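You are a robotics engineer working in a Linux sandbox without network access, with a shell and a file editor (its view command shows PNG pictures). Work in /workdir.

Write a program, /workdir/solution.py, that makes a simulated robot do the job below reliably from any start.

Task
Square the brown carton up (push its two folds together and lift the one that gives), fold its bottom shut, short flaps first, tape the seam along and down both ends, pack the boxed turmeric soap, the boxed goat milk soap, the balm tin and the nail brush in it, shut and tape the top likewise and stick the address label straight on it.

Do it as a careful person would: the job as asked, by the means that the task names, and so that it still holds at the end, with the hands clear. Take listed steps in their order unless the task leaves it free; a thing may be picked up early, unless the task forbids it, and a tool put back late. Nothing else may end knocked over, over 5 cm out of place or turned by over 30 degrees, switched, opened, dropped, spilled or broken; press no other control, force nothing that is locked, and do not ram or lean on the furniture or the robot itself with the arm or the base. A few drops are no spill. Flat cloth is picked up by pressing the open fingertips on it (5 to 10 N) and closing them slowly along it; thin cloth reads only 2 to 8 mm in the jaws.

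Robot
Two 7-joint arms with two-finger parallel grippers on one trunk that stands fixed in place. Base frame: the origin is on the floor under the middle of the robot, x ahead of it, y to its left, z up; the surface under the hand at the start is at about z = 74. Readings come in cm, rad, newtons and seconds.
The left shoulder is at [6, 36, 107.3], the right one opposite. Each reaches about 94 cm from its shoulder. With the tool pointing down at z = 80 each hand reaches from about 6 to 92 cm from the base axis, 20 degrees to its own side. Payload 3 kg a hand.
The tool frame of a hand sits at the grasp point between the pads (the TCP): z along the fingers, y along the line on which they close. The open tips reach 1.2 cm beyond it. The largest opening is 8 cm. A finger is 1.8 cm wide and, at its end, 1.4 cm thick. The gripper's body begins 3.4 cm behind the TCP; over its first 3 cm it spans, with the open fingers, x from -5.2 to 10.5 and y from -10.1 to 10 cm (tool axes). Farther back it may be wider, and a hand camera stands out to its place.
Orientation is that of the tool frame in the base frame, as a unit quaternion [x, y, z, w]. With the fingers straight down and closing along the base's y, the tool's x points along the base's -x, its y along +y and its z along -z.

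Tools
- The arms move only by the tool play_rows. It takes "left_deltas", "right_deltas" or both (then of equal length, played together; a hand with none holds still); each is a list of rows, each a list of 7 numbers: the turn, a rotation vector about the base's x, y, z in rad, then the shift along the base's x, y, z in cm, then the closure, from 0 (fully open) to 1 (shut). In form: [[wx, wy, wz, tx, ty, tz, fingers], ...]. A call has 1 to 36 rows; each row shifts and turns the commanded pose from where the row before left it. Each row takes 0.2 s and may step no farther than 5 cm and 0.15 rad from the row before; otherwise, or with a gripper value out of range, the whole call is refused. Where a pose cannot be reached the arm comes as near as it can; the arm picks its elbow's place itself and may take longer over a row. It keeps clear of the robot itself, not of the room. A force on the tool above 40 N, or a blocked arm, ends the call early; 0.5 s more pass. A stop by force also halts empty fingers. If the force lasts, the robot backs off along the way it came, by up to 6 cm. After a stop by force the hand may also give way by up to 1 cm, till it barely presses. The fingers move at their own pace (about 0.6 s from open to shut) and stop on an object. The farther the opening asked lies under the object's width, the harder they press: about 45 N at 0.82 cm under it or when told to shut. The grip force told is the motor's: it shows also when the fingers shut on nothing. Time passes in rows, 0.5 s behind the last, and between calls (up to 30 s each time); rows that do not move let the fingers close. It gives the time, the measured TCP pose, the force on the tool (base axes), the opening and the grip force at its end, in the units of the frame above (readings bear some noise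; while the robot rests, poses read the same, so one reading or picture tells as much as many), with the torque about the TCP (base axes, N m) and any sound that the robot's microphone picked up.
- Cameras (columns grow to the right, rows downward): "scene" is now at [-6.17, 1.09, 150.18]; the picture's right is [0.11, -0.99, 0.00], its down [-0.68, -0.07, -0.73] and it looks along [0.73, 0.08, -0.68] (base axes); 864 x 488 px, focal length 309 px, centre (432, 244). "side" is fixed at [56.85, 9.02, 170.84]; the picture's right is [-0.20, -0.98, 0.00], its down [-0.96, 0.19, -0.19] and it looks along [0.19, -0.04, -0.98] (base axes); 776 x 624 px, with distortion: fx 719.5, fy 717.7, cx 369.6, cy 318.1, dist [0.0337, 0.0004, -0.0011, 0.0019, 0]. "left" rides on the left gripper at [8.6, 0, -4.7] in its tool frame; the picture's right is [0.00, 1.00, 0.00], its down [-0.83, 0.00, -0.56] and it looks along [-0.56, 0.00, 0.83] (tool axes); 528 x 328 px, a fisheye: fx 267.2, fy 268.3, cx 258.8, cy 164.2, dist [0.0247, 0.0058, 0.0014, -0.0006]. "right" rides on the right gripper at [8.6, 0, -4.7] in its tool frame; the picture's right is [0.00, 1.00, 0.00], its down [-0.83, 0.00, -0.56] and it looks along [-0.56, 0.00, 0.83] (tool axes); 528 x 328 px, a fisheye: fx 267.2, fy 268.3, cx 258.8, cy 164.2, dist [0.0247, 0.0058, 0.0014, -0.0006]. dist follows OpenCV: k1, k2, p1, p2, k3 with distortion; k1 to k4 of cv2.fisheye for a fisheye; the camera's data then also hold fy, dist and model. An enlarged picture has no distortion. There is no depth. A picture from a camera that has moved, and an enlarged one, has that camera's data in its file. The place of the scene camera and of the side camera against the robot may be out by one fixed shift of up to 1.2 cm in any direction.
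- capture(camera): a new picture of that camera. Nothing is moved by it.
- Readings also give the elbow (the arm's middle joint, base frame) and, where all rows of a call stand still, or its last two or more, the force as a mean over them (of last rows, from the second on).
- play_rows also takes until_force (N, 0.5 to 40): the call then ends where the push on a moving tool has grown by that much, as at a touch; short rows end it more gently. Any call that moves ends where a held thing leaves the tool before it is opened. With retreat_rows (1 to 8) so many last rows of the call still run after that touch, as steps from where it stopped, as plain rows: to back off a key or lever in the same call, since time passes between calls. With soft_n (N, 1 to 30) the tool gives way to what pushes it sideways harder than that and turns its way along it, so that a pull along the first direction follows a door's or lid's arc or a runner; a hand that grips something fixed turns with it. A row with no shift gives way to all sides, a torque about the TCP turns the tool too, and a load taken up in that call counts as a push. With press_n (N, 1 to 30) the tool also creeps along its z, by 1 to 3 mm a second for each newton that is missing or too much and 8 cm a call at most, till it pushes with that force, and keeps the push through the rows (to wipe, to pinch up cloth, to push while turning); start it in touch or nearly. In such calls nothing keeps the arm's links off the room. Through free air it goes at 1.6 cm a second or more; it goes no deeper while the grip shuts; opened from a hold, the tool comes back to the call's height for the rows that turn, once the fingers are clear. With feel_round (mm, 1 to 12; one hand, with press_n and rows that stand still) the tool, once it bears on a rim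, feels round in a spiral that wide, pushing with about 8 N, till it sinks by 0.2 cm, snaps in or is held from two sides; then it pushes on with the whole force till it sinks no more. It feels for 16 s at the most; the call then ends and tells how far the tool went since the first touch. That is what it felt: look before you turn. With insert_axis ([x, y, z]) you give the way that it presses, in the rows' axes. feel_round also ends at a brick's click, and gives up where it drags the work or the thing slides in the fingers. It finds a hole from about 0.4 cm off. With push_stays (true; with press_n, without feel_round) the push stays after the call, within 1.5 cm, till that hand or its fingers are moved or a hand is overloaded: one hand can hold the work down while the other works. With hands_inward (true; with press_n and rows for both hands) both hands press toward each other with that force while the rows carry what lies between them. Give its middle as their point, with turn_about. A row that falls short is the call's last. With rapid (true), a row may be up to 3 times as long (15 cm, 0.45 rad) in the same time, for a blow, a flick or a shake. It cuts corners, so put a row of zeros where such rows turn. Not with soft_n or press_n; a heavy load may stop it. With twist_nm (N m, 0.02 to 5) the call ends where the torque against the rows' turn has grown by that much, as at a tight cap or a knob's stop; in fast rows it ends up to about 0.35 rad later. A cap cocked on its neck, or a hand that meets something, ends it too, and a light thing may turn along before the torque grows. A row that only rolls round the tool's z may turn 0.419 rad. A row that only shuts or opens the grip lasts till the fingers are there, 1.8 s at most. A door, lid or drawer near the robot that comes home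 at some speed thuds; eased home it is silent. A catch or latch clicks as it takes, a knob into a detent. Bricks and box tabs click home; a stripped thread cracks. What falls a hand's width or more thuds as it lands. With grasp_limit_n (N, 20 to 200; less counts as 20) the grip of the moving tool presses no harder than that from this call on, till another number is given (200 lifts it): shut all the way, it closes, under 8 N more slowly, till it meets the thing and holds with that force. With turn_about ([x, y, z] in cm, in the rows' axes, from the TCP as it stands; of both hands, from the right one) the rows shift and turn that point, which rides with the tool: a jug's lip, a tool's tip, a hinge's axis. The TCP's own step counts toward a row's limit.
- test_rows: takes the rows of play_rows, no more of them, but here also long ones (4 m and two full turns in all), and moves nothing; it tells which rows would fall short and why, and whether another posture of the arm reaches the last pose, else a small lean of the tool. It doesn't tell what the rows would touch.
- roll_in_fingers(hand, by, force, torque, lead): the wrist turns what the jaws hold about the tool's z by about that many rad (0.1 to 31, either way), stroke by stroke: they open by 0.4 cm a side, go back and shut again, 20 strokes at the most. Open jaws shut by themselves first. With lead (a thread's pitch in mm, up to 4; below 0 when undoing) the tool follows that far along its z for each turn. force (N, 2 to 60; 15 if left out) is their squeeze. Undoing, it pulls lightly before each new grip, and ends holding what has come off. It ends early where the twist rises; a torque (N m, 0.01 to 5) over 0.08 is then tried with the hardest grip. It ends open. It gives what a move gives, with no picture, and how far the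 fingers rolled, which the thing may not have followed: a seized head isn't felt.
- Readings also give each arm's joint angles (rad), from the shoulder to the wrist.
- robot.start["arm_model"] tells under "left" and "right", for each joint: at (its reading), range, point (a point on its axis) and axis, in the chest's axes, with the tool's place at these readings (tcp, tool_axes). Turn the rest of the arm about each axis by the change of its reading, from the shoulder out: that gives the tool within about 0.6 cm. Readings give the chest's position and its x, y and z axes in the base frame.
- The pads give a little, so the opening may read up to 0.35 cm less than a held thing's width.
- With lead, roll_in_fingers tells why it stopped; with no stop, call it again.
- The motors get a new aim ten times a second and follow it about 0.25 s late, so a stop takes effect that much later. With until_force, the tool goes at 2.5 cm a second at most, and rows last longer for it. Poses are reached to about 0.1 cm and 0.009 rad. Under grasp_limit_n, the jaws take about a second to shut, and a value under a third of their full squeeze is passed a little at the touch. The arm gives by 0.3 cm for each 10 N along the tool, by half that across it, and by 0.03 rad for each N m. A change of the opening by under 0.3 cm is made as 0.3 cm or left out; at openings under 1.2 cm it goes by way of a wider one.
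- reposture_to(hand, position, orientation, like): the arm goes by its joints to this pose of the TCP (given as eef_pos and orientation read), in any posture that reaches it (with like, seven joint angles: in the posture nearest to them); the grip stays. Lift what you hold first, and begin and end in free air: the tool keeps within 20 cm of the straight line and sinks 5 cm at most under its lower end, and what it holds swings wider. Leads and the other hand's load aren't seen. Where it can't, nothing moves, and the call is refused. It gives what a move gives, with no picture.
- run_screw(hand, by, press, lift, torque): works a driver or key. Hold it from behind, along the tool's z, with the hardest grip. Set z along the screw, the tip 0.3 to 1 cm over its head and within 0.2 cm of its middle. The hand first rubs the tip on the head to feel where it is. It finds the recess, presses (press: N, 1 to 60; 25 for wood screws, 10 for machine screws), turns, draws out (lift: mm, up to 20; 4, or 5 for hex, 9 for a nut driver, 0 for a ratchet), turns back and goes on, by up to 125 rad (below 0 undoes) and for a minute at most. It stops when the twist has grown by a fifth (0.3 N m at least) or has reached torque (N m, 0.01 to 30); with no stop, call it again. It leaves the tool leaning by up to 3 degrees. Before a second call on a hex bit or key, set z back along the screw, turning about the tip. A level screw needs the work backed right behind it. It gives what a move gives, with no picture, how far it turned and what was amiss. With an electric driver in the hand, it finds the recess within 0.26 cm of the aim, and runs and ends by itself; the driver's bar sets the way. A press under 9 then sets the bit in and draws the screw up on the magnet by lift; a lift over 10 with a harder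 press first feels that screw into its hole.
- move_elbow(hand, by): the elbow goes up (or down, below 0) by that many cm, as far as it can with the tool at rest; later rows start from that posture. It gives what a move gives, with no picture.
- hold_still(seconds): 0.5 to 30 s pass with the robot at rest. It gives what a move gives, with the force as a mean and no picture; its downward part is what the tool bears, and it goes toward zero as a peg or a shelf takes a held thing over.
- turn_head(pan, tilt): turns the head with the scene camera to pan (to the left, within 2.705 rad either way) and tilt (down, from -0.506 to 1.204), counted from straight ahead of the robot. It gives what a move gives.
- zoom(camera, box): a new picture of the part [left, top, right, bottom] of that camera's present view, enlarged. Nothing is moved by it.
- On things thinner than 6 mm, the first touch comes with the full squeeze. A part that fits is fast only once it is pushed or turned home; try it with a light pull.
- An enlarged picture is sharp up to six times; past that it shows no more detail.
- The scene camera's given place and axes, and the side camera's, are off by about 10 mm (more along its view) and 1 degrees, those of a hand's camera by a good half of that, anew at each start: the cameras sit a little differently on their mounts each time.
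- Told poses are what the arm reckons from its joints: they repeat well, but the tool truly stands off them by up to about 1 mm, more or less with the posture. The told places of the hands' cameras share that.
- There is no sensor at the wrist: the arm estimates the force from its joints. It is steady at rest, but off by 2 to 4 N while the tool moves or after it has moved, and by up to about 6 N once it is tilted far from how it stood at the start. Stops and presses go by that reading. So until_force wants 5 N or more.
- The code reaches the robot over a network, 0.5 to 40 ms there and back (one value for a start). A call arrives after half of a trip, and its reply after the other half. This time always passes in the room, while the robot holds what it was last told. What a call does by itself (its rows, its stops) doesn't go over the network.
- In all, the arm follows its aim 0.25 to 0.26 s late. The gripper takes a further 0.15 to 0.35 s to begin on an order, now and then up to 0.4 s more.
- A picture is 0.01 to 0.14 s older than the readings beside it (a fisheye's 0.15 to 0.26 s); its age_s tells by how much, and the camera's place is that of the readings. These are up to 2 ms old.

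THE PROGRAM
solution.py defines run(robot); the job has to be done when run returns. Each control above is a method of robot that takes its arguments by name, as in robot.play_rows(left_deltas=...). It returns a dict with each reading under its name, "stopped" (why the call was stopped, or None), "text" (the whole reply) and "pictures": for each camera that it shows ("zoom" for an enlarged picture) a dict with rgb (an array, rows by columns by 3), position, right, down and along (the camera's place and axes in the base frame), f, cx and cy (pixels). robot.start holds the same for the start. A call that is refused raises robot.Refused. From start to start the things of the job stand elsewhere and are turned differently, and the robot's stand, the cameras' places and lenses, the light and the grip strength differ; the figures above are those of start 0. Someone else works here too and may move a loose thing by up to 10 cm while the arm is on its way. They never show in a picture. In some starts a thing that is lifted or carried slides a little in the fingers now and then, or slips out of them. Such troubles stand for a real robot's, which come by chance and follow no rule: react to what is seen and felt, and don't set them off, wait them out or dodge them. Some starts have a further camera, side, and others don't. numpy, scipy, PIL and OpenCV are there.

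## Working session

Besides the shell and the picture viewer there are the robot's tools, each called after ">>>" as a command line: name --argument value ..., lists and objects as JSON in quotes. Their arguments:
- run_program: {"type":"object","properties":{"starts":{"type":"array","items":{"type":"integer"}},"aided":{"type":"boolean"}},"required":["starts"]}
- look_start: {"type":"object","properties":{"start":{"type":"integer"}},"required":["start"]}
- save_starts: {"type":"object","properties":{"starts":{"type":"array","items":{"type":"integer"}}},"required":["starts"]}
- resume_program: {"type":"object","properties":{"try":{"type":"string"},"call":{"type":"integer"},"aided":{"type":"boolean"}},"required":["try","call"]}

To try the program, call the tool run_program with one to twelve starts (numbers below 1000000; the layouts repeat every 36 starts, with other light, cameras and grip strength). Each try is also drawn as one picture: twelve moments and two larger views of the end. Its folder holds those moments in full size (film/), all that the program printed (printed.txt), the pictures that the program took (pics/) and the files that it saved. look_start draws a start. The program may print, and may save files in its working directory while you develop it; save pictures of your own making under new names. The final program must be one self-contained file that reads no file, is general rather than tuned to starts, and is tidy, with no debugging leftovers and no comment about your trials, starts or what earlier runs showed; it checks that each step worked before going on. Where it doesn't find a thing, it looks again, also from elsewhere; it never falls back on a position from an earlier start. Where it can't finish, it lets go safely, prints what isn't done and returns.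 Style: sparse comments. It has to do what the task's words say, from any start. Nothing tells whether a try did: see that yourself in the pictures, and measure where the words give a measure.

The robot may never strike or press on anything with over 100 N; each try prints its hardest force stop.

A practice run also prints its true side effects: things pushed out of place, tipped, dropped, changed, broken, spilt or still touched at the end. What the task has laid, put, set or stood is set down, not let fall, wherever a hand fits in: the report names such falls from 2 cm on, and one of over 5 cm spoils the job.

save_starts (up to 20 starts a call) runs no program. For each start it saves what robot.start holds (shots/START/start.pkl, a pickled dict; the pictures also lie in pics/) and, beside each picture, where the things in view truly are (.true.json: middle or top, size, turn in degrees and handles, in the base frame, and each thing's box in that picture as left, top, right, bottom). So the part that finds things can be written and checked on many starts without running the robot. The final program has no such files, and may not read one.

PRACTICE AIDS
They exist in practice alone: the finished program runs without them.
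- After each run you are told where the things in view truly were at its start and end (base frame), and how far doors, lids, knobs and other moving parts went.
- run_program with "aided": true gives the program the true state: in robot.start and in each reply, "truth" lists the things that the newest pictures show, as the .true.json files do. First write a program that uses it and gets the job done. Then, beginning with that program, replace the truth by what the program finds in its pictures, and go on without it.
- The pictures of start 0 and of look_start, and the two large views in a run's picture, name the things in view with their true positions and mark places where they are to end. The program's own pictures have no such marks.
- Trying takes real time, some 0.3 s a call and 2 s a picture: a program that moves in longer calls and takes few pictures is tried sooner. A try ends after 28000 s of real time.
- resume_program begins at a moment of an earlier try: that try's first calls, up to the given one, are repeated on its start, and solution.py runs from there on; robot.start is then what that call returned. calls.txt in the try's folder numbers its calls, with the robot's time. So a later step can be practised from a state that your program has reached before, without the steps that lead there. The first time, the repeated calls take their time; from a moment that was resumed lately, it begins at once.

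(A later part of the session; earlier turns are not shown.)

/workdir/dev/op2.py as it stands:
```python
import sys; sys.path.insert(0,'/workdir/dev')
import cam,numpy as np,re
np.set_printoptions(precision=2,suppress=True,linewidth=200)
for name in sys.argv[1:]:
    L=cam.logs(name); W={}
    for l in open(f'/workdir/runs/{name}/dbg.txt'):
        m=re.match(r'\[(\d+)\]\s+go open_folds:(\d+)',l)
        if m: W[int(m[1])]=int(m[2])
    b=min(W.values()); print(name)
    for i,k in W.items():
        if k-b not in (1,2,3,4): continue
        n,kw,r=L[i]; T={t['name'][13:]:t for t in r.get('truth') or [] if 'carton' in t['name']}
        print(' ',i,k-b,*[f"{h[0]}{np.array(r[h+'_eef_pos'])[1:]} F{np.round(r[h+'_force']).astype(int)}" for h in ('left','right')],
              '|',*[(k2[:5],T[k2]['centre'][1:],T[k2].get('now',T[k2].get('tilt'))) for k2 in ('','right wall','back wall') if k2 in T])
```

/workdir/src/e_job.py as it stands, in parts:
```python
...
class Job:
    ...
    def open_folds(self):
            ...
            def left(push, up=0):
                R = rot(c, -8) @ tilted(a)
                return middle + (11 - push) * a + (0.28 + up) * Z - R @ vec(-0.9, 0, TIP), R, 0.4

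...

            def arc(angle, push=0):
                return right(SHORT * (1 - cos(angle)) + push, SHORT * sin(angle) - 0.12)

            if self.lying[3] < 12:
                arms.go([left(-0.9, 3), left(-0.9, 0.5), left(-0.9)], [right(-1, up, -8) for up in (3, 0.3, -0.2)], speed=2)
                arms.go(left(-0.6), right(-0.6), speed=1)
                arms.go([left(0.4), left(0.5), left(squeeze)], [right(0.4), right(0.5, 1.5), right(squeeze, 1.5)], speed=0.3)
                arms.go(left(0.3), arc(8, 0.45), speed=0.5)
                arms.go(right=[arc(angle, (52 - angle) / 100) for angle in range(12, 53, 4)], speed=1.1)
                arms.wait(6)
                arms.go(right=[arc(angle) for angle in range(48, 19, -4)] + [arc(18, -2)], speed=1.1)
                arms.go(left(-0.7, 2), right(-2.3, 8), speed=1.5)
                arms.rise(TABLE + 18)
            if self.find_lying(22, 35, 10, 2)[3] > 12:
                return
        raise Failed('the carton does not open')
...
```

>>> run_program --starts '[138,139,140,136,121,124]' --aided true

```text
start 138: the program ran to its end; ended at 123 s after 90 calls; force stops 0; side effects: none; picture: runs/089_start138/film.png
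truly, at the start (base frame, cm): brown carton middle [71.1, 2.1, 74.2], turned -94.0 degrees; boxed turmeric soap middle [64.6, 22.1, 75.8], turned -83.0 degrees; brown carton inside top [66.9, 2.4, 81.8], turned -94.0 degrees; boxed goat milk soap middle [63.6, 34.1, 75.8], turned -78.0 degrees; balm tin middle [74.6, 22.5, 75.8], turned -85.0 degrees; nail brush middle [74.0, 34.5, 75.9], turned -91.0 degrees; address label middle [85.9, 23.1, 81.5], turned -96.0 degrees; brown carton back bottom flap middle [61.3, -12.2, 75.1], turned to 0.0 degrees (shut 90.0, open 0.0); brown carton front bottom flap middle [62.5, 2.7, 74.2], turned to 0.0 degrees (shut 90.0, open 0.0); brown carton right bottom flap middle [61.5, -15.8, 74.4], turned to -0.0 degrees (shut 90.0, open 0.0); brown carton left bottom flap middle [63.1, 6.2, 74.8], turned to 0.0 degrees (shut 90.0, open 0.0); brown carton back wall middle [69.9, -12.9, 75.1], turned to 178.0 degrees (shut 90.0, open 0.0); brown carton left wall middle [71.3, 5.6, 74.8], turned to 2.0 degrees (shut 90.0, open 0.0); goods mat middle [69.3, 28.6, 74.2], turned -85.0 degrees; brown carton back top flap middle [78.6, -13.5, 75.1], turned to 0.0 degrees (shut 90.0, open 0.0); brown carton front top flap middle [79.7, 1.4, 74.2], turned to 0.0 degrees (shut 90.0, open 0.0)
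truly, at the end (base frame, cm): brown carton middle [62.2, -1.7, 74.2], turned -89.0 degrees; boxed turmeric soap middle [64.6, 22.1, 75.8], turned -83.0 degrees; brown carton inside top [58.0, -1.7, 81.8], turned -89.0 degrees; boxed goat milk soap middle [63.6, 34.1, 75.8], turned -78.0 degrees; balm tin middle [74.6, 22.5, 75.8], turned -85.0 degrees; nail brush middle [74.0, 34.5, 75.9], turned -91.0 degrees; address label middle [85.9, 23.1, 81.5], turned -96.0 degrees; brown carton right bottom flap middle [54.1, -13.0, 81.8], turned to 0.2 degrees (shut 90.0, open 0.0); brown carton front bottom flap middle [53.5, -1.8, 74.2], turned to 0.8 degrees (shut 90.0, open 0.0); brown carton back bottom flap middle [53.5, -1.9, 89.5], turned to 0.0 degrees (shut 90.0, open 0.0); brown carton back wall middle [62.2, -1.8, 89.5], turned to 90.4 degrees (shut 90.0, open 0.0); brown carton back top flap middle [70.8, -1.7, 89.5], turned to 0.0 degrees (shut 90.0, open 0.0); brown carton left bottom flap middle [53.8, 9.3, 81.9], turned to 0.0 degrees (shut 90.0, open 0.0); brown carton left wall middle [62.0, 9.5, 81.9], turned to 89.6 degrees (shut 90.0, open 0.0); brown carton left top flap middle [70.3, 9.6, 81.9], turned to 0.0 degrees (shut 90.0, open 0.0); brown carton front top flap middle [70.8, -1.6, 74.2], turned to 0.2 degrees (shut 90.0, open 0.0)
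truly, parts that move: brown carton back bottom flap turns from 90 (shut) to 0 (open) degrees: 0 at the start, 0 to 0 on the way, 0 at the end; brown carton front bottom flap turns from 90 (shut) to 0 (open) degrees: 0 at the start, 0 to 0.8 on the way, 0.8 at the end; brown carton right bottom flap turns from 90 (shut) to 0 (open) degrees: -0 at the start, -0 to 0.4 on the way, 0.2 at the end; brown carton left bottom flap turns from 90 (shut) to 0 (open) degrees: 0 at the start, 0 to 0 on the way, 0 at the end; brown carton back wall turns from 90 (shut) to 0 (open) degrees: 178 at the start, 45.1 to 178 on the way, 90.4 at the end; brown carton left wall turns from 90 (shut) to 0 (open) degrees: 2 at the start, 2 to 134.9 on the way, 89.6 at the end; brown carton back top flap turns from 90 (shut) to 0 (open) degrees: 0 at the start, 0 to 0 on the way, 0 at the end; brown carton front top flap turns from 90 (shut) to 0 (open) degrees: 0 at the start, 0 to 0.2 on the way, 0.2 at the end

start 139: the program ran to its end; ended at 125 s after 92 calls; force stops 0; side effects: none; picture: runs/089_start139/film.png
truly, at the start (base frame, cm): brown carton middle [70.0, -1.0, 74.2], turned -82.0 degrees; boxed turmeric soap middle [63.3, 24.5, 75.8], turned -90.0 degrees; brown carton inside top [65.8, -1.6, 81.9], turned -82.0 degrees; boxed goat milk soap middle [64.0, 36.5, 75.8], turned -86.0 degrees; balm tin middle [73.3, 23.5, 75.8], turned -93.0 degrees; nail brush middle [74.3, 35.5, 75.9], turned -99.0 degrees; address label middle [84.1, 24.5, 81.5], turned -88.0 degrees; brown carton back bottom flap middle [63.6, -17.1, 75.1], turned to 0.0 degrees (shut 90.0, open 0.0); brown carton right bottom flap middle [64.5, -20.5, 74.5], turned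 to 0.1 degrees (shut 90.0, open 0.0); brown carton front bottom flap middle [61.4, -2.2, 74.2], turned to 0.0 degrees (shut 90.0, open 0.0); brown carton left bottom flap middle [61.3, 1.3, 74.8], turned to 0.0 degrees (shut 90.0, open 0.0); brown carton back wall middle [72.1, -15.8, 75.1], turned to 178.0 degrees (shut 90.0, open 0.0); brown carton left wall middle [69.5, 2.5, 74.8], turned to 2.0 degrees (shut 90.0, open 0.0); brown carton back top flap middle [80.7, -14.6, 75.1], turned to 0.0 degrees (shut 90.0, open 0.0); brown carton front top flap middle [78.5, 0.2, 74.2], turned to 0.0 degrees (shut 90.0, open 0.0); brown carton left top flap middle [77.7, 3.7, 74.8], turned to 0.0 degrees (shut 90.0, open 0.0)
truly, at the end (base frame, cm): brown carton middle [62.4, 1.0, 74.2], turned -89.0 degrees; boxed turmeric soap middle [63.3, 24.5, 75.8], turned -90.0 degrees; brown carton inside top [58.2, 0.9, 81.8], turned -89.0 degrees; boxed goat milk soap middle [64.0, 36.5, 75.8], turned -86.0 degrees; balm tin middle [73.3, 23.5, 75.8], turned -93.0 degrees; nail brush middle [74.3, 35.5, 75.9], turned -99.0 degrees; address label middle [84.1, 24.5, 81.5], turned -88.0 degrees; brown carton right bottom flap middle [54.4, -10.4, 81.8], turned to -0.0 degrees (shut 90.0, open 0.0); brown carton front bottom flap middle [53.8, 0.8, 74.3], turned to 1.3 degrees (shut 90.0, open 0.0); brown carton right wall middle [62.6, -10.2, 81.9], turned to 89.8 degrees (shut 90.0, open 0.0); brown carton back bottom flap middle [53.8, 0.8, 89.5], turned to 0.0 degrees (shut 90.0, open 0.0); brown carton back wall middle [62.4, 0.9, 89.5], turned to 90.2 degrees (shut 90.0, open 0.0); brown carton back top flap middle [71.1, 1.1, 89.5], turned to 0.0 degrees (shut 90.0,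 open 0.0); brown carton left bottom flap middle [54.0, 12.0, 81.9], turned to -0.0 degrees (shut 90.0, open 0.0); brown carton left wall middle [62.2, 12.1, 81.9], turned to 89.8 degrees (shut 90.0, open 0.0); brown carton right top flap middle [70.9, -10.1, 81.8], turned to -0.0 degrees (shut 90.0, open 0.0)
truly, parts that move: brown carton back bottom flap turns from 90 (shut) to 0 (open) degrees: 0 at the start, 0 to 0 on the way, 0 at the end; brown carton right bottom flap turns from 90 (shut) to 0 (open) degrees: 0.1 at the start, -0.6 to 0.3 on the way, -0 at the end; brown carton front bottom flap turns from 90 (shut) to 0 (open) degrees: 0 at the start, 0 to 1.3 on the way, 1.3 at the end; brown carton left bottom flap turns from 90 (shut) to 0 (open) degrees: 0 at the start, 0 to 0 on the way, -0 at the end; brown carton back wall turns from 90 (shut) to 0 (open) degrees: 178 at the start, 45 to 178 on the way, 90.2 at the end; brown carton left wall turns from 90 (shut) to 0 (open) degrees: 2 at the start, 2 to 135 on the way, 89.8 at the end; brown carton back top flap turns from 90 (shut) to 0 (open) degrees: 0 at the start, 0 to 0 on the way, 0 at the end; brown carton front top flap turns from 90 (shut) to 0 (open) degrees: 0 at the start, 0 to 0.4 on the way, 0.4 at the end

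start 140: the program ran to its end; ended at 122 s after 87 calls; force stops 0; side effects: none; picture: runs/089_start140/film.png
truly, at the start (base frame, cm): brown carton middle [67.6, 3.0, 74.2], turned -89.0 degrees; boxed turmeric soap middle [62.4, 22.4, 75.8], turned -87.0 degrees; brown carton inside top [63.3, 2.9, 81.8], turned -89.0 degrees; boxed goat milk soap middle [62.4, 34.4, 75.8], turned -83.0 degrees; balm tin middle [72.4, 21.9, 75.8], turned -90.0 degrees; nail brush middle [72.8, 33.9, 75.9], turned -96.0 degrees; address label middle [86.0, 24.3, 81.5], turned -81.0 degrees; brown carton back bottom flap middle [59.3, -12.2, 75.1], turned to 0.0 degrees (shut 90.0, open 0.0); brown carton front bottom flap middle [58.9, 2.8, 74.2], turned to 0.0 degrees (shut 90.0, open 0.0); brown carton back wall middle [67.9, -12.0, 75.1], turned to 178.0 degrees (shut 90.0, open 0.0); brown carton left bottom flap middle [59.2, 6.3, 74.8], turned to 0.0 degrees (shut 90.0, open 0.0); brown carton left wall middle [67.5, 6.5, 74.8], turned to 2.0 degrees (shut 90.0, open 0.0); goods mat middle [67.6, 28.4, 74.2], turned -90.0 degrees; brown carton back top flap middle [76.5, -11.8, 75.1], turned to 0.0 degrees (shut 90.0, open 0.0); brown carton front top flap middle [76.2, 3.2, 74.2], turned to 0.0 degrees (shut 90.0, open 0.0); brown carton left top flap middle [75.7, 6.7, 74.8], turned to 0.0 degrees (shut 90.0, open 0.0)
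truly, at the end (base frame, cm): brown carton middle [62.3, -1.1, 74.2], turned -90.0 degrees; boxed turmeric soap middle [62.4, 22.4, 75.8], turned -87.0 degrees; brown carton inside top [58.1, -1.1, 81.8], turned -90.0 degrees; boxed goat milk soap middle [62.4, 34.4, 75.8], turned -83.0 degrees; balm tin middle [72.4, 21.9, 75.8], turned -90.0 degrees; nail brush middle [72.8, 33.9, 75.9], turned -96.0 degrees; address label middle [86.0, 24.3, 81.5], turned -81.0 degrees; brown carton right bottom flap middle [54.1, -12.3, 81.8], turned to 0.2 degrees (shut 90.0, open 0.0); brown carton front bottom flap middle [53.7, -1.1, 74.2], turned to 0.6 degrees (shut 90.0, open 0.0); brown carton right wall middle [62.3, -12.3, 81.9], turned to 89.8 degrees (shut 90.0, open 0.0); brown carton back bottom flap middle [53.7, -1.1, 89.5], turned to 0.0 degrees (shut 90.0, open 0.0); brown carton back wall middle [62.3, -1.1, 89.5], turned to 90.2 degrees (shut 90.0, open 0.0); brown carton back top flap middle [71.0, -1.1, 89.5], turned to 0.0 degrees (shut 90.0, open 0.0); brown carton left bottom flap middle [54.1, 10.1, 81.9], turned to 0.0 degrees (shut 90.0, open 0.0); brown carton left wall middle [62.3, 10.1, 81.9], turned to 89.8 degrees (shut 90.0, open 0.0); brown carton right top flap middle [70.6, -12.3, 81.8], turned to -0.0 degrees (shut 90.0, open 0.0)
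truly, parts that move: brown carton back bottom flap turns from 90 (shut) to 0 (open) degrees: 0 at the start, 0 to 0 on the way, 0 at the end; brown carton front bottom flap turns from 90 (shut) to 0 (open) degrees: 0 at the start, 0 to 0.6 on the way, 0.6 at the end; brown carton back wall turns from 90 (shut) to 0 (open) degrees: 178 at the start, 45.5 to 178 on the way, 90.2 at the end; brown carton left bottom flap turns from 90 (shut) to 0 (open) degrees: 0 at the start, 0 to 0 on the way, 0 at the end; brown carton left wall turns from 90 (shut) to 0 (open) degrees: 2 at the start, 2 to 134.5 on the way, 89.8 at the end; brown carton back top flap turns from 90 (shut) to 0 (open) degrees: 0 at the start, 0 to 0 on the way, 0 at the end; brown carton front top flap turns from 90 (shut) to 0 (open) degrees: 0 at the start, 0 to 0.2 on the way, 0.2 at the end; brown carton left top flap turns from 90 (shut) to 0 (open) degrees: 0 at the start, 0 to 0 on the way, 0 at the end

start 136: the program ran to its end; ended at 121 s after 87 calls; force stops 0; side effects: none; picture: runs/089_start136/film.png
truly, at the start (base frame, cm): brown carton middle [72.7, 4.0, 74.2], turned -96.0 degrees; boxed turmeric soap middle [60.7, 25.2, 75.8], turned -97.0 degrees; brown carton inside top [68.5, 4.4, 81.8], turned -96.0 degrees; boxed goat milk soap middle [62.7, 37.1, 75.8], turned -92.0 degrees; balm tin middle [70.5, 23.1, 75.8], turned -99.0 degrees; nail brush middle [72.8, 34.9, 75.9], turned -105.0 degrees; address label middle [86.3, 21.2, 81.5], turned -100.0 degrees; goods mat middle [66.8, 30.3, 74.2], turned -99.0 degrees; brown carton back bottom flap middle [62.5, -10.0, 75.1], turned to 0.0 degrees (shut 90.0, open 0.0); brown carton left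 bottom flap middle [64.9, 8.4, 74.8], turned to 0.0 degrees (shut 90.0, open 0.0); brown carton right bottom flap middle [62.6, -13.5, 74.4], turned to -0.0 degrees (shut 90.0, open 0.0); brown carton front bottom flap middle [64.1, 4.9, 74.2], turned to 0.0 degrees (shut 90.0, open 0.0)
truly, at the end (base frame, cm): brown carton middle [62.3, 1.1, 74.2], turned -90.0 degrees; boxed turmeric soap middle [60.7, 25.2, 75.8], turned -97.0 degrees; brown carton inside top [58.1, 1.1, 81.8], turned -90.0 degrees; boxed goat milk soap middle [62.7, 37.1, 75.8], turned -92.0 degrees; balm tin middle [70.5, 23.1, 75.8], turned -99.0 degrees; nail brush middle [72.8, 34.9, 75.9], turned -105.0 degrees; address label middle [86.3, 21.2, 81.5], turned -100.0 degrees; brown carton right bottom flap middle [54.1, -10.1, 81.8], turned to 0.3 degrees (shut 90.0, open 0.0); brown carton front bottom flap middle [53.7, 1.1, 74.2], turned to 0.5 degrees (shut 90.0, open 0.0); brown carton right wall middle [62.4, -10.1, 81.9], turned to 89.9 degrees (shut 90.0, open 0.0); brown carton back bottom flap middle [53.7, 1.1, 89.5], turned to 0.0 degrees (shut 90.0, open 0.0); brown carton back wall middle [62.3, 1.1, 89.5], turned to 90.1 degrees (shut 90.0, open 0.0); brown carton back top flap middle [70.9, 1.2, 89.5], turned to 0.0 degrees (shut 90.0, open 0.0); brown carton left bottom flap middle [54.0, 12.3, 81.9], turned to 0.0 degrees (shut 90.0, open 0.0); brown carton left wall middle [62.2, 12.3, 81.9], turned to 89.9 degrees (shut 90.0, open 0.0); brown carton right top flap middle [70.6, -10.0, 81.8], turned to -0.0 degrees (shut 90.0, open 0.0)
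truly, parts that move: brown carton back bottom flap turns from 90 (shut) to 0 (open) degrees: 0 at the start, 0 to 0 on the way, 0 at the end; brown carton left bottom flap turns from 90 (shut) to 0 (open) degrees: 0 at the start, 0 to 0 on the way, 0 at the end; brown carton right bottom flap turns from 90 (shut) to 0 (open) degrees: -0 at the start, -0.2 to 0.7 on the way, 0.3 at the end; brown carton front bottom flap turns from 90 (shut) to 0 (open) degrees: 0 at the start, 0 to 0.5 on the way, 0.5 at the end; brown carton left wall turns from 90 (shut) to 0 (open) degrees: 2 at the start, 2 to 135 on the way, 89.9 at the end; brown carton back wall turns from 90 (shut) to 0 (open) degrees: 178 at the start, 45 to 178 on the way, 90.1 at the end; brown carton back top flap turns from 90 (shut) to 0 (open) degrees: 0 at the start, 0 to 0 on the way, 0 at the end; brown carton left top flap turns from 90 (shut) to 0 (open) degrees: 0 at the start, 0 to 0 on the way, 0 at the end

start 121: the program ran to its end; ended at 126 s after 89 calls; force stops 0; side effects: none; picture: runs/089_start121/film.png
truly, at the start (base frame, cm): brown carton middle [69.5, -0.1, 74.2], turned -71.0 degrees; boxed turmeric soap middle [59.7, 21.8, 75.8], turned -87.0 degrees; brown carton inside top [65.5, -1.5, 81.8], turned -71.0 degrees; boxed goat milk soap middle [59.6, 33.8, 75.8], turned -82.0 degrees; balm tin middle [69.7, 21.4, 75.8], turned -89.0 degrees; nail brush middle [70.0, 33.4, 75.9], turned -95.0 degrees; address label middle [88.0, 23.2, 81.5], turned -71.0 degrees; brown carton back bottom flap middle [66.2, -17.1, 75.1], turned to 0.0 degrees (shut 90.0, open 0.0); brown carton front bottom flap middle [61.4, -2.9, 74.2], turned to 0.0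 degrees (shut 90.0, open 0.0); brown carton left bottom flap middle [60.6, 0.5, 74.8], turned to 0.0 degrees (shut 90.0, open 0.0); goods mat middle [64.9, 27.8, 74.2], turned -89.0 degrees; brown carton back wall middle [74.4, -14.3, 75.1], turned to 178.0 degrees (shut 90.0, open 0.0); brown carton left wall middle [68.4, 3.2, 74.8], turned to 2.0 degrees (shut 90.0, open 0.0)
truly, at the end (base frame, cm): brown carton middle [62.5, -1.8, 74.2], turned -89.0 degrees; boxed turmeric soap middle [59.7, 21.8, 75.8], turned -87.0 degrees; brown carton inside top [58.3, -1.9, 81.8], turned -89.0 degrees; boxed goat milk soap middle [59.6, 33.8, 75.8], turned -82.0 degrees; balm tin middle [69.7, 21.4, 75.8], turned -89.0 degrees; nail brush middle [70.0, 33.4, 75.9], turned -95.0 degrees; address label middle [88.0, 23.2, 81.5], turned -71.0 degrees; brown carton right bottom flap middle [54.4, -13.1, 81.9], turned to -0.1 degrees (shut 90.0, open 0.0); brown carton front bottom flap middle [53.9, -1.9, 74.2], turned to 1.1 degrees (shut 90.0, open 0.0); brown carton back bottom flap middle [53.9, -1.9, 89.5], turned to 0.0 degrees (shut 90.0, open 0.0); brown carton back wall middle [62.5, -1.8, 89.5], turned to 89.9 degrees (shut 90.0, open 0.0); brown carton back top flap middle [71.2, -1.7, 89.5], turned to 0.0 degrees (shut 90.0, open 0.0); brown carton left bottom flap middle [54.2, 9.3, 81.9], turned to 0.0 degrees (shut 90.0, open 0.0); brown carton left wall middle [62.4, 9.4, 81.9], turned to 90.1 degrees (shut 90.0, open 0.0); brown carton right top flap middle [70.9, -12.9, 81.9], turned to -0.0 degrees (shut 90.0, open 0.0); brown carton left top flap middle [70.7, 9.5, 81.9], turned to 0.0 degrees (shut 90.0, open 0.0)
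truly, parts that move: brown carton back bottom flap turns from 90 (shut) to 0 (open) degrees: 0 at the start, 0 to 0 on the way, 0 at the end; brown carton front bottom flap turns from 90 (shut) to 0 (open) degrees: 0 at the start, 0 to 1.1 on the way, 1.1 at the end; brown carton left bottom flap turns from 90 (shut) to 0 (open) degrees: 0 at the start, 0 to 0 on the way, 0 at the end; brown carton back wall turns from 90 (shut) to 0 (open) degrees: 178 at the start, 45 to 178 on the way, 89.9 at the end; brown carton left wall turns from 90 (shut) to 0 (open) degrees: 2 at the start, 2 to 135 on the way, 90.1 at the end; brown carton left top flap turns from 90 (shut) to 0 (open) degrees: 0 at the start, 0 to 0 on the way, 0 at the end; brown carton back top flap turns from 90 (shut) to 0 (open) degrees: 0 at the start, 0 to 0 on the way, 0 at the end; brown carton right bottom flap turns from 90 (shut) to 0 (open) degrees: -0 at the start, -0.2 to 0.9 on the way, -0.1 at the end

start 124: the program ran to its end; ended at 123 s after 92 calls; force stops 0; side effects: none; picture: runs/089_start124/film.png
truly, at the start (base frame, cm): brown carton middle [71.1, 1.3, 74.2], turned -78.0 degrees; boxed turmeric soap middle [61.0, 23.5, 75.8], turned -89.0 degrees; brown carton inside top [67.0, 0.5, 81.8], turned -78.0 degrees; boxed goat milk soap middle [61.3, 35.5, 75.8], turned -84.0 degrees; balm tin middle [71.0, 22.7, 75.8], turned -91.0 degrees; nail brush middle [71.7, 34.7, 75.9], turned -97.0 degrees; address label middle [87.3, 24.5, 81.5], turned -100.0 degrees; brown carton front bottom flap middle [62.7, -0.4, 74.2], turned to 0.0 degrees (shut 90.0, open 0.0); brown carton left bottom flap middle [62.4, 3.1, 74.8], turned to 0.0 degrees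 (shut 90.0, open 0.0); brown carton back bottom flap middle [65.7, -15.1, 75.1], turned to 0.0 degrees (shut 90.0, open 0.0); brown carton left wall middle [70.4, 4.8, 74.8], turned to 2.0 degrees (shut 90.0, open 0.0); brown carton back wall middle [74.2, -13.3, 75.1], turned to 178.0 degrees (shut 90.0, open 0.0); goods mat middle [66.3, 29.4, 74.2], turned -91.0 degrees; brown carton left top flap middle [78.5, 6.5, 74.8], turned to 0.0 degrees (shut 90.0, open 0.0); brown carton front top flap middle [79.6, 3.1, 74.2], turned to 0.0 degrees (shut 90.0, open 0.0); brown carton back top flap middle [82.6, -11.6, 75.1], turned to 0.0 degrees (shut 90.0, open 0.0)
truly, at the end (base frame, cm): brown carton middle [62.2, -0.2, 74.2], turned -90.0 degrees; boxed turmeric soap middle [61.0, 23.5, 75.8], turned -89.0 degrees; brown carton inside top [58.0, -0.3, 81.8], turned -90.0 degrees; boxed goat milk soap middle [61.3, 35.5, 75.8], turned -84.0 degrees; balm tin middle [71.0, 22.7, 75.8], turned -91.0 degrees; nail brush middle [71.7, 34.7, 75.9], turned -97.0 degrees; address label middle [87.3, 24.5, 81.5], turned -100.0 degrees; brown carton right bottom flap middle [54.1, -11.5, 81.9], turned to -0.1 degrees (shut 90.0, open 0.0); brown carton front bottom flap middle [53.6, -0.3, 74.2], turned to 0.2 degrees (shut 90.0, open 0.0); brown carton right wall middle [62.3, -11.4, 81.9], turned to 90.1 degrees (shut 90.0, open 0.0); brown carton back bottom flap middle [53.6, -0.3, 89.5], turned to 0.0 degrees (shut 90.0, open 0.0); brown carton back wall middle [62.2, -0.2, 89.5], turned to 89.9 degrees (shut 90.0, open 0.0); brown carton back top flap middle [70.9, -0.2, 89.5], turned to 0.0 degrees (shut 90.0, open 0.0); brown carton left bottom flap middle [53.9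, 10.9, 81.9], turned to 0.0 degrees (shut 90.0, open 0.0); brown carton left wall middle [62.2, 11.0, 81.9], turned to 90.1 degrees (shut 90.0, open 0.0); brown carton right top flap middle [70.6, -11.4, 81.9], turned to -0.0 degrees (shut 90.0, open 0.0)
truly, parts that move: brown carton front bottom flap turns from 90 (shut) to 0 (open) degrees: 0 at the start, 0 to 0.2 on the way, 0.2 at the end; brown carton left bottom flap turns from 90 (shut) to 0 (open) degrees: 0 at the start, 0 to 0 on the way, 0 at the end; brown carton back bottom flap turns from 90 (shut) to 0 (open) degrees: 0 at the start, 0 to 0 on the way, 0 at the end; brown carton left wall turns from 90 (shut) to 0 (open) degrees: 2 at the start, 2 to 134.7 on the way, 90.1 at the end; brown carton back wall turns from 90 (shut) to 0 (open) degrees: 178 at the start, 45.3 to 178 on the way, 89.9 at the end; brown carton left top flap turns from 90 (shut) to 0 (open) degrees: 0 at the start, 0 to 0 on the way, 0 at the end; brown carton front top flap turns from 90 (shut) to 0 (open) degrees: 0 at the start, 0 to 0.2 on the way, 0.2 at the end; brown carton back top flap turns from 90 (shut) to 0 (open) degrees: 0 at the start, 0 to 0 on the way, 0 at the end
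```

```bash
cd /workdir; python3 dev/op2.py $(cd runs; ls -d 089*) | awk '$2!=1' | cut -c1-150; for d in runs/089*; do grep -h "SEE\|DONE" $d/dbg.txt | tail -5 | cut -c1-140; done | grep -v "DONE open"
```

```text
089_start121
  62 2 l[13.65 75.37] F[ 1 22 -1] r[-25.17  77.47] F[ -1 -24   4] | ('', [1.7, 74.2], 0) ('back ', [-13.2, 76.6], 172.2)
  63 3 l[13.79 75.36] F[ 0  6 -2] r[-25.06  77.8 ] F[ 0 -6  0] | ('', [1.8, 74.2], 0) ('back ', [-13.0, 76.9], 171.2)
  64 4 l[13.6  75.37] F[ 1  2 -2] r[-19.67  87.56] F[-1 -3  1] | ('', [1.4, 74.3], 0) ('back ', [-7.6, 86.6], 127.3)
089_start124
  65 2 l[15.27 75.4 ] F[-2 25  3] r[-23.67  77.41] F[  1 -26   4] | ('', [3.2, 74.2], 0) ('back ', [-11.7, 76.6], 172.3)
  66 3 l[15.4  75.37] F[1 8 1] r[-23.5   77.76] F[  2 -10   1] | ('', [3.3, 74.2], 0) ('back ', [-11.5, 76.9], 171.2)
  67 4 l[15.18 75.36] F[0 4 0] r[-18.06  87.58] F[ 2 -4  2] | ('', [2.9, 74.3], 0) ('back ', [-6.0, 86.7], 126.7)
089_start136
  61 2 l[16.27 75.37] F[-2 23  1] r[-22.56  77.49] F[  0 -23   0] | ('', [4.3, 74.2], 0) ('back ', [-10.6, 76.6], 172.2)
  62 3 l[16.41 75.36] F[-1  5  1] r[-22.45  77.89] F[ 0 -6 -1] | ('', [4.4, 74.2], 0) ('back ', [-10.4, 77.0], 171.1)
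  63 4 l[16.31 75.36] F[-1  2 -1] r[-17.08  87.67] F[ 1 -4 -2] | ('', [4.1, 74.4], 1) ('back ', [-5.1, 86.6], 128.6)
089_start138
  64 2 l[13.37 75.36] F[-1 22  3] r[-25.39  77.53] F[  0 -22   2] | ('', [1.4, 74.2], 0) ('back ', [-13.4, 76.7], 171.9)
  65 3 l[13.47 75.36] F[2 5 0] r[-25.29  77.87] F[-1 -6 -1] | ('', [1.5, 74.2], 0) ('back ', [-13.3, 77.0], 170.7)
  66 4 l[13.4  75.35] F[2 3 0] r[-19.96  87.65] F[-1 -3  1] | ('', [1.2, 74.4], 1) ('back ', [-7.9, 86.6], 128.6)
089_start139
  65 2 l[16.27 75.32] F[-2 25  2] r[-22.57  77.47] F[  0 -27   1] | ('', [4.3, 74.2], 0) ('back ', [-10.6, 76.6], 172.1)
  66 3 l[16.4  75.32] F[-1  7  0] r[-22.45  77.86] F[  1 -11  -3] | ('', [4.3, 74.2], 0) ('back ', [-10.5, 76.9], 170.9)
  67 4 l[16.2  75.31] F[-1  3 -1] r[-16.99  87.65] F[ 1 -4 -1] | ('', [4.0, 74.3], 0) ('back ', [-5.0, 86.7], 127.0)
089_start140
  61 2 l[14.18 75.38] F[ 0 23  4] r[-24.57  77.46] F[  0 -20   0] | ('', [2.3, 74.2], 0) ('back ', [-12.6, 76.6], 172.2)
  62 3 l[14.3  75.39] F[1 6 1] r[-24.42  77.86] F[ 0 -4 -1] | ('', [2.4, 74.2], 0) ('back ', [-12.4, 76.9], 171.2)
  63 4 l[14.25 75.39] F[0 4 1] r[-19.14  87.57] F[ 1 -2 -2] | ('', [2.2, 74.4], 1) ('back ', [-7.1, 86.6], 129.0)
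[57] SEE find_lying:720 lying [62.42  1.72  0.58  2.53] 0.94 | TRUE mid [62.5  -5.6  74.65] front [62.4, 1.9, 74.2] yaw -89.0 tilt 0 th 2.0 
[74] SEE find_lying:720 lying [62.34  1.21  0.5  21.08] 0.89 | TRUE mid [62.4  -5.6  77.05] front [62.3, 1.4, 74.2] yaw -89.0 tilt 0 th 20.6
[89] SEE view_end:742 lying [62.58 -1.96  0.67 90.34] 0.99 | TRUE mid [62.5  -1.8  81.85] front [62.5, -1.8, 74.2] yaw -89.0 tilt 0 th 90.1 
[89] DONE square 125.9
[60] SEE find_lying:720 lying [62.38  3.25  0.5   2.44] 0.99 | TRUE mid [62.4  -4.2  74.65] front [62.3, 3.3, 74.2] yaw -89.0 tilt 0 th 2.0 
[77] SEE find_lying:720 lying [62.24  2.71  0.48 21.07] 0.96 | TRUE in [58.0, 2.8, 81.8] yaw -89.0 th 20.6 kB0 kT0 fB0 fT0 lB0 lT0 rB-0 rT-0
[92] SEE view_end:742 lying [62.3  -0.31  0.39 90.28] 0.98 | TRUE in [58.0, -0.3, 81.8] yaw -90.0 th 90.1 kB0 kT0 fB0 fT0 lB0 lT0 rB-0 rT-0
[92] DONE square 122.7
[56] SEE find_lying:720 lying [62.51  4.34  0.03  2.59] 0.94 | TRUE mid [62.4  -3.15 74.65] front [62.4, 4.3, 74.2] yaw -90.0 tilt 0 th 2.0 
[72] SEE find_lying:720 lying [62.44  4.06  0.06 20.84] 0.98 | TRUE mid [62.35 -2.95 77.  ] front [62.3, 4.1, 74.2] yaw -90.0 tilt 0 th 20.3
[87] SEE view_end:742 lying [62.39  1.17  0.37 90.02] 0.98 | TRUE mid [62.3   1.1  81.85] front [62.3, 1.1, 74.2] yaw -90.0 tilt 0 th 89.9 k
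[87] DONE square 120.8
[59] SEE find_lying:720 lying [62.17  1.51 -0.02  2.6 ] 0.94 | TRUE mid [62.3  -5.9  74.65] front [62.3, 1.6, 74.2] yaw -90.0 tilt 0 th 2.0 
[75] SEE find_lying:720 lying [62.06  1.01  0.08 20.96] 0.90 | TRUE mid [62.2  -5.85 77.  ] front [62.2, 1.2, 74.2] yaw -90.0 tilt 0 th 20.3
[90] SEE view_end:742 lying [62.02 -1.83  0.75 90.01] 0.98 | TRUE mid [62.2  -1.75 81.85] front [62.2, -1.7, 74.2] yaw -89.0 tilt 0 th 89.6 
[90] DONE square 122.9
[60] SEE find_lying:720 lying [62.34  4.36  0.38  2.74] 0.87 | TRUE mid [62.4  -3.15 74.65] front [62.4, 4.3, 74.2] yaw -90.0 tilt 0 th 2.0 
[77] SEE find_lying:720 lying [62.24  3.93  0.75 21.45] 0.93 | TRUE mid [62.35 -3.05 77.05] front [62.3, 4.0, 74.2] yaw -89.0 tilt 0 th 20.7
[92] SEE view_end:742 lying [62.33  0.95  1.07 90.04] 0.98 | TRUE mid [62.4   0.95 81.85] front [62.4, 1.0, 74.2] yaw -89.0 tilt 0 th 89.8 k
[92] DONE square 125.4
[56] SEE find_lying:720 lying [62.37  2.33 -0.04  2.7 ] 0.91 | TRUE mid [62.45 -5.1  74.65] front [62.5, 2.4, 74.2] yaw -90.0 tilt 0 th 2.0 
[72] SEE find_lying:720 lying [62.31  1.89  0.02 20.95] 0.90 | TRUE in [58.2, 2.1, 81.8] yaw -90.0 th 20.2 kB0 kT0 fB0 fT0 lB0 lT0 rB-0 rT-0
[87] SEE view_end:742 lying [62.23 -1.21  0.06 90.09] 0.98 | TRUE in [58.1, -1.1, 81.8] yaw -90.0 th 89.8 kB0 kT0 fB1 fT0 lB0 lT0 rB0 rT-0
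[87] DONE square 121.5
```

```bash
cd /workdir; sed -i 's/arms.go(left(0.3), arc(8, 0.45), speed=0.5)/arms.go(left(squeeze - 1), arc(8, 0.45), speed=0.5)/' src/e_job.py; grep -c "left(squeeze - 1)" src/e_job.py; cat > dev/final.sh <<'EOF'
#!/bin/bash
cd /workdir; cat src/*.py > solution.py; python3 -m py_compile solution.py && echo built; rm -rf __pycache__
EOF
chmod +x dev/final.sh; dev/final.sh; rm -rf dev/src_c12; cp -r src dev/src_c12; grep -n "open(\|truth\|dbg\|pickle\|#" solution.py; python3 -m pyflakes solution.py 2>&1 | head; awk 'length>140' solution.py | wc -l; wc solution.py
```

```text
1
built
96:# ---------------------------------------------------------------- vision
312:# ---------------------------------------------------------------- motion
449:# ---------------------------------------------------------------- the things
650:# ---------------------------------------------------------------- the job
699:    # ---- looking
768:    # ---- squaring up
919:    # ---- flaps
1065:    # ---- picking things up
1098:    # ---- taping
1229:    # ---- packing
1334:    # ---- labelling
python3.13: No module named pyflakes
2
 1441  8545 68389 solution.py
```

>>> run_program --starts '[141,142,143,144,145,146,147,148,149,150,151,152]'

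```text
start 141: the program ran to its end; ended at 931 s after 571 calls; force stops 0; side effects: none; picture: runs/090_start141/film.png
truly, at the start (base frame, cm): brown carton middle [74.0, 2.0, 74.2], turned -102.0 degrees; boxed turmeric soap middle [60.4, 21.7, 75.8], turned -85.0 degrees; brown carton inside top [69.9, 2.9, 81.9], turned -102.0 degrees; boxed goat milk soap middle [60.0, 33.7, 75.8], turned -80.0 degrees; balm tin middle [70.4, 21.6, 75.8], turned -88.0 degrees; nail brush middle [70.4, 33.6, 75.9], turned -94.0 degrees; address label middle [84.7, 24.9, 81.5], turned -101.0 degrees; brown carton back bottom flap middle [62.5, -10.8, 75.1], turned to 0.0 degrees (shut 90.0, open 0.0); goods mat middle [65.4, 27.9, 74.2], turned -88.0 degrees; brown carton right bottom flap middle [62.1, -14.3, 74.4], turned to -0.0 degrees (shut 90.0, open 0.0); brown carton front bottom flap middle [65.6, 3.8, 74.2], turned to 0.0 degrees (shut 90.0, open 0.0); brown carton left bottom flap middle [66.7, 7.2, 74.8], turned to 0.0 degrees (shut 90.0, open 0.0); brown carton back wall middle [70.9, -12.6, 75.1], turned to 178.0 degrees (shut 90.0, open 0.0); brown carton left wall middle [74.8, 5.5, 74.8], turned to 2.0 degrees (shut 90.0, open 0.0); brown carton back top flap middle [79.4, -14.4, 75.1], turned to 0.0 degrees (shut 90.0, open 0.0); brown carton front top flap middle [82.5, 0.3, 74.2], turned to 0.0 degrees (shut 90.0, open 0.0)
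truly, at the end (base frame, cm): brown carton middle [67.6, 2.3, 79.0], turned -17.0 degrees; boxed turmeric soap middle [64.6, -7.9, 75.6], turned 73.0 degrees; brown carton inside top [65.3, -5.1, 74.8], turned -17.0 degrees; boxed goat milk soap middle [64.4, -8.4, 78.2], turned -107.0 degrees; balm tin middle [66.9, -0.9, 75.6], turned -60.0 degrees; nail brush middle [64.9, -7.0, 81.0], turned 73.0 degrees; address label middle [66.2, -1.6, 84.0], turned -107.0 degrees; brown carton back top flap middle [64.4, -8.8, 83.8], turned to 90.3 degrees (shut 90.0, open 0.0); brown carton front top flap middle [66.5, -1.4, 83.8], turned to 90.5 degrees (shut 90.0, open 0.0); brown carton right top flap middle [72.5, -7.4, 83.3], turned to 92.2 degrees (shut 90.0, open 0.0); brown carton left top flap middle [58.4, -2.9, 83.2], turned to 92.8 degrees (shut 90.0, open 0.0); brown carton back wall middle [63.3, -12.5, 79.0], turned to 91.0 degrees (shut 90.0, open 0.0); brown carton right wall middle [76.1, -8.5, 79.0], turned to 89.0 degrees (shut 90.0, open 0.0); brown carton left wall middle [54.8, -1.8, 79.0], turned to 89.0 degrees (shut 90.0, open 0.0); brown carton back bottom flap middle [64.4, -8.8, 74.2], turned to 90.0 degrees (shut 90.0, open 0.0); brown carton front bottom flap middle [66.5, -1.4, 74.2], turned to 90.0 degrees (shut 90.0, open 0.0)
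truly, parts that move: brown carton back bottom flap turns from 90 (shut) to 0 (open) degrees: 0 at the start, -1.9 to 90.4 on the way, 90 at the end; brown carton right bottom flap turns from 90 (shut) to 0 (open) degrees: -0 at the start, -0.5 to 157 on the way, 89.7 at the end; brown carton front bottom flap turns from 90 (shut) to 0 (open) degrees: 0 at the start, 0 to 90.5 on the way, 90 at the end; brown carton left bottom flap turns from 90 (shut) to 0 (open) degrees: 0 at the start, 0 to 157.8 on the way, 89.8 at the end; brown carton back wall turns from 90 (shut) to 0 (open) degrees: 178 at the start, 45.2 to 178 on the way, 91 at the end; brown carton left wall turns from 90 (shut) to 0 (open) degrees: 2 at the start, 2 to 134.8 on the way, 89 at the end; brown carton back top flap turns from 90 (shut) to 0 (open) degrees: 0 at the start, -96.4 to 90.4 on the way, 90.3 at the end; brown carton front top flap turns from 90 (shut) to 0 (open) degrees: 0 at the start, -96.8 to 90.5 on the way, 90.5 at the end
The carton is packed, taped and labelled.

start 142: the program ran to its end; ended at 932 s after 577 calls; force stops 0; side effects: none; picture: runs/090_start142/film.png
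truly, at the start (base frame, cm): brown carton middle [71.6, 3.0, 74.2], turned -90.0 degrees; boxed turmeric soap middle [61.8, 23.0, 75.8], turned -87.0 degrees; brown carton inside top [67.3, 3.0, 81.8], turned -90.0 degrees; boxed goat milk soap middle [61.8, 35.0, 75.8], turned -83.0 degrees; balm tin middle [71.8, 22.5, 75.8], turned -90.0 degrees; nail brush middle [72.2, 34.5, 75.9], turned -96.0 degrees; address label middle [85.4, 24.5, 81.5], turned -90.0 degrees; brown carton back bottom flap middle [62.9, -12.0, 75.1], turned to 0.0 degrees (shut 90.0, open 0.0); goods mat middle [67.0, 29.0, 74.2], turned -90.0 degrees; brown carton back wall middle [71.5, -12.0, 75.1], turned to 178.0 degrees (shut 90.0, open 0.0); brown carton front bottom flap middle [62.9, 3.0, 74.2], turned to 0.0 degrees (shut 90.0, open 0.0); brown carton left bottom flap middle [63.3, 6.5, 74.8], turned to 0.0 degrees (shut 90.0, open 0.0); brown carton left wall middle [71.6, 6.5, 74.8], turned to 2.0 degrees (shut 90.0, open 0.0); brown carton back top flap middle [80.2, -12.0, 75.1], turned to 0.0 degrees (shut 90.0, open 0.0); red tape gun middle [73.4, -36.6, 77.4], turned 10.0 degrees; tape mat middle [74.0, -36.0, 74.2], turned -90.0 degrees
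truly, at the end (base frame, cm): brown carton middle [67.5, 2.3, 79.0], turned -18.0 degrees; boxed turmeric soap middle [64.4, -7.8, 75.7], turned -108.0 degrees; brown carton inside top [65.1, -5.0, 74.8], turned -18.0 degrees; boxed goat milk soap middle [64.1, -8.4, 78.2], turned -108.0 degrees; balm tin middle [66.5, -1.1, 75.6], turned -18.0 degrees; nail brush middle [64.5, -7.1, 81.0], turned -107.0 degrees; address label middle [65.9, -1.4, 84.0], turned -106.0 degrees; brown carton back top flap middle [64.0, -8.8, 83.8], turned to 90.4 degrees (shut 90.0, open 0.0); brown carton front top flap middle [66.3, -1.4, 83.8], turned to 90.5 degrees (shut 90.0, open 0.0); brown carton right top flap middle [72.2, -7.3, 83.2], turned to 92.8 degrees (shut 90.0, open 0.0); brown carton left top flap middle [58.1, -2.8, 83.2], turned to 92.9 degrees (shut 90.0, open 0.0); brown carton back wall middle [62.8, -12.4, 79.0], turned to 90.3 degrees (shut 90.0, open 0.0); brown carton right wall middle [75.8, -8.5, 79.0], turned to 89.7 degrees (shut 90.0, open 0.0); brown carton left wall middle [54.5, -1.7, 79.0], turned to 89.7 degrees (shut 90.0, open 0.0); brown carton back bottom flap middle [64.0, -8.8, 74.2], turned to 90.0 degrees (shut 90.0, open 0.0); brown carton front bottom flap middle [66.3, -1.4, 74.2], turned to 90.0 degrees (shut 90.0, open 0.0)
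truly, parts that move: brown carton back bottom flap turns from 90 (shut) to 0 (open) degrees: 0 at the start, -1.9 to 90.5 on the way, 90 at the end; brown carton back wall turns from 90 (shut) to 0 (open) degrees: 178 at the start, 45 to 178 on the way, 90.3 at the end; brown carton front bottom flap turns from 90 (shut) to 0 (open) degrees: 0 at the start, 0 to 90.5 on the way, 90 at the end; brown carton left bottom flap turns from 90 (shut) to 0 (open) degrees: 0 at the start, 0 to 157.9 on the way, 89.7 at the end; brown carton left wall turns from 90 (shut) to 0 (open) degrees: 2 at the start, 2 to 135 on the way, 89.7 at the end; brown carton back top flap turns from 90 (shut) to 0 (open) degrees: 0 at the start, -96.5 to 90.5 on the way, 90.4 at the end; brown carton left top flap turns from 90 (shut) to 0 (open) degrees: 0 at the start, -17.3 to 157.1 on the way, 92.9 at the end; brown carton right wall turns from 90 (shut) to 0 (open) degrees: 2 at the start, 2 to 90 on the way, 89.7 at the end
The carton is packed, taped and labelled.

start 143: the program ran to its end; ended at 362 s after 249 calls; force stops 0; side effects: none; picture: runs/090_start143/film.png
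truly, at the start (base frame, cm): brown carton middle [71.6, 3.0, 74.2], turned -90.0 degrees; boxed turmeric soap middle [61.8, 23.0, 75.8], turned -87.0 degrees; brown carton inside top [67.3, 3.0, 81.8], turned -90.0 degrees; boxed goat milk soap middle [61.8, 35.0, 75.8], turned -83.0 degrees; balm tin middle [71.8, 22.5, 75.8], turned -90.0 degrees; nail brush middle [72.2, 34.5, 75.9], turned -96.0 degrees; address label middle [85.4, 24.5, 81.5], turned -90.0 degrees; brown carton back bottom flap middle [62.9, -12.0, 75.1], turned to 0.0 degrees (shut 90.0, open 0.0); brown carton right bottom flap middle [63.3, -15.5, 74.4], turned to -0.0 degrees (shut 90.0, open 0.0); brown carton back wall middle [71.6, -12.0, 75.1], turned to 178.0 degrees (shut 90.0, open 0.0); goods mat middle [67.0, 29.0, 74.2], turned -90.0 degrees; brown carton front bottom flap middle [62.9, 3.0, 74.2], turned to 0.0 degrees (shut 90.0, open 0.0); brown carton left bottom flap middle [63.3, 6.5, 74.8], turned to 0.0 degrees (shut 90.0, open 0.0); brown carton back top flap middle [80.2, -12.0, 75.1], turned to 0.0 degrees (shut 90.0, open 0.0); red tape gun middle [73.4, -36.6, 77.4], turned 10.0 degrees; brown carton left wall middle [71.6, 6.5, 74.8], turned to 2.0 degrees (shut 90.0, open 0.0)
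truly, at the end (base frame, cm): brown carton middle [67.2, 3.6, 86.4], turned 162.0 degrees; boxed turmeric soap middle [61.8, 23.0, 75.8], turned -87.0 degrees; brown carton inside top [64.8, -3.7, 90.6], turned 162.0 degrees; boxed goat milk soap middle [61.8, 35.0, 75.8], turned -83.0 degrees; balm tin middle [71.8, 22.5, 75.8], turned -90.0 degrees; nail brush middle [72.2, 34.5, 75.9], turned -96.0 degrees; address label middle [85.4, 24.5, 81.5], turned -90.0 degrees; brown carton front bottom flap middle [66.2, 0.7, 93.5], turned to 52.7 degrees (shut 90.0, open 0.0); brown carton back bottom flap middle [63.0, -8.0, 93.5], turned to 52.5 degrees (shut 90.0, open 0.0); brown carton left bottom flap middle [71.6, -5.8, 90.6], turned to 92.8 degrees (shut 90.0, open 0.0); brown carton right bottom flap middle [57.6, -1.5, 90.7], turned to 92.2 degrees (shut 90.0, open 0.0); brown carton left wall middle [75.2, -7.1, 86.4], turned to 88.4 degrees (shut 90.0, open 0.0); brown carton right wall middle [54.0, -0.2, 86.4], turned to 88.4 degrees (shut 90.0, open 0.0); brown carton back wall middle [62.0, -10.9, 86.4], turned to 91.6 degrees (shut 90.0, open 0.0); brown carton front top flap middle [67.2, 3.6, 77.8], turned to 0.6 degrees (shut 90.0, open 0.0); tape mat middle [74.0, -36.0, 74.2], turned -90.0 degrees
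truly, parts that move: brown carton back bottom flap turns from 90 (shut) to 0 (open) degrees: 0 at the start, -1.9 to 90.4 on the way, 52.5 at the end; brown carton right bottom flap turns from 90 (shut) to 0 (open) degrees: -0 at the start, -0.2 to 157 on the way, 92.2 at the end; brown carton back wall turns from 90 (shut) to 0 (open) degrees: 178 at the start, 45.2 to 178 on the way, 91.6 at the end; brown carton front bottom flap turns from 90 (shut) to 0 (open) degrees: 0 at the start, 0 to 90.5 on the way, 52.7 at the end; brown carton left bottom flap turns from 90 (shut) to 0 (open) degrees: 0 at the start, 0 to 158.1 on the way, 92.8 at the end; brown carton back top flap turns from 90 (shut) to 0 (open) degrees: 0 at the start, 0 to 1.5 on the way, 1.2 at the end; brown carton left wall turns from 90 (shut) to 0 (open) degrees: 2 at the start, 2 to 134.8 on the way, 88.4 at the end; brown carton right wall turns from 90 (shut) to 0 (open) degrees: 2 at the start, 2 to 89.3 on the way, 88.4 at the end
Stopped: the tape gun cannot be seen. Not done: tape the bottom; turn the carton over; spread the top flaps; pack the goods; fold the top's short flaps; fold the top's long flaps; tape the top; stick the label on; check the label.

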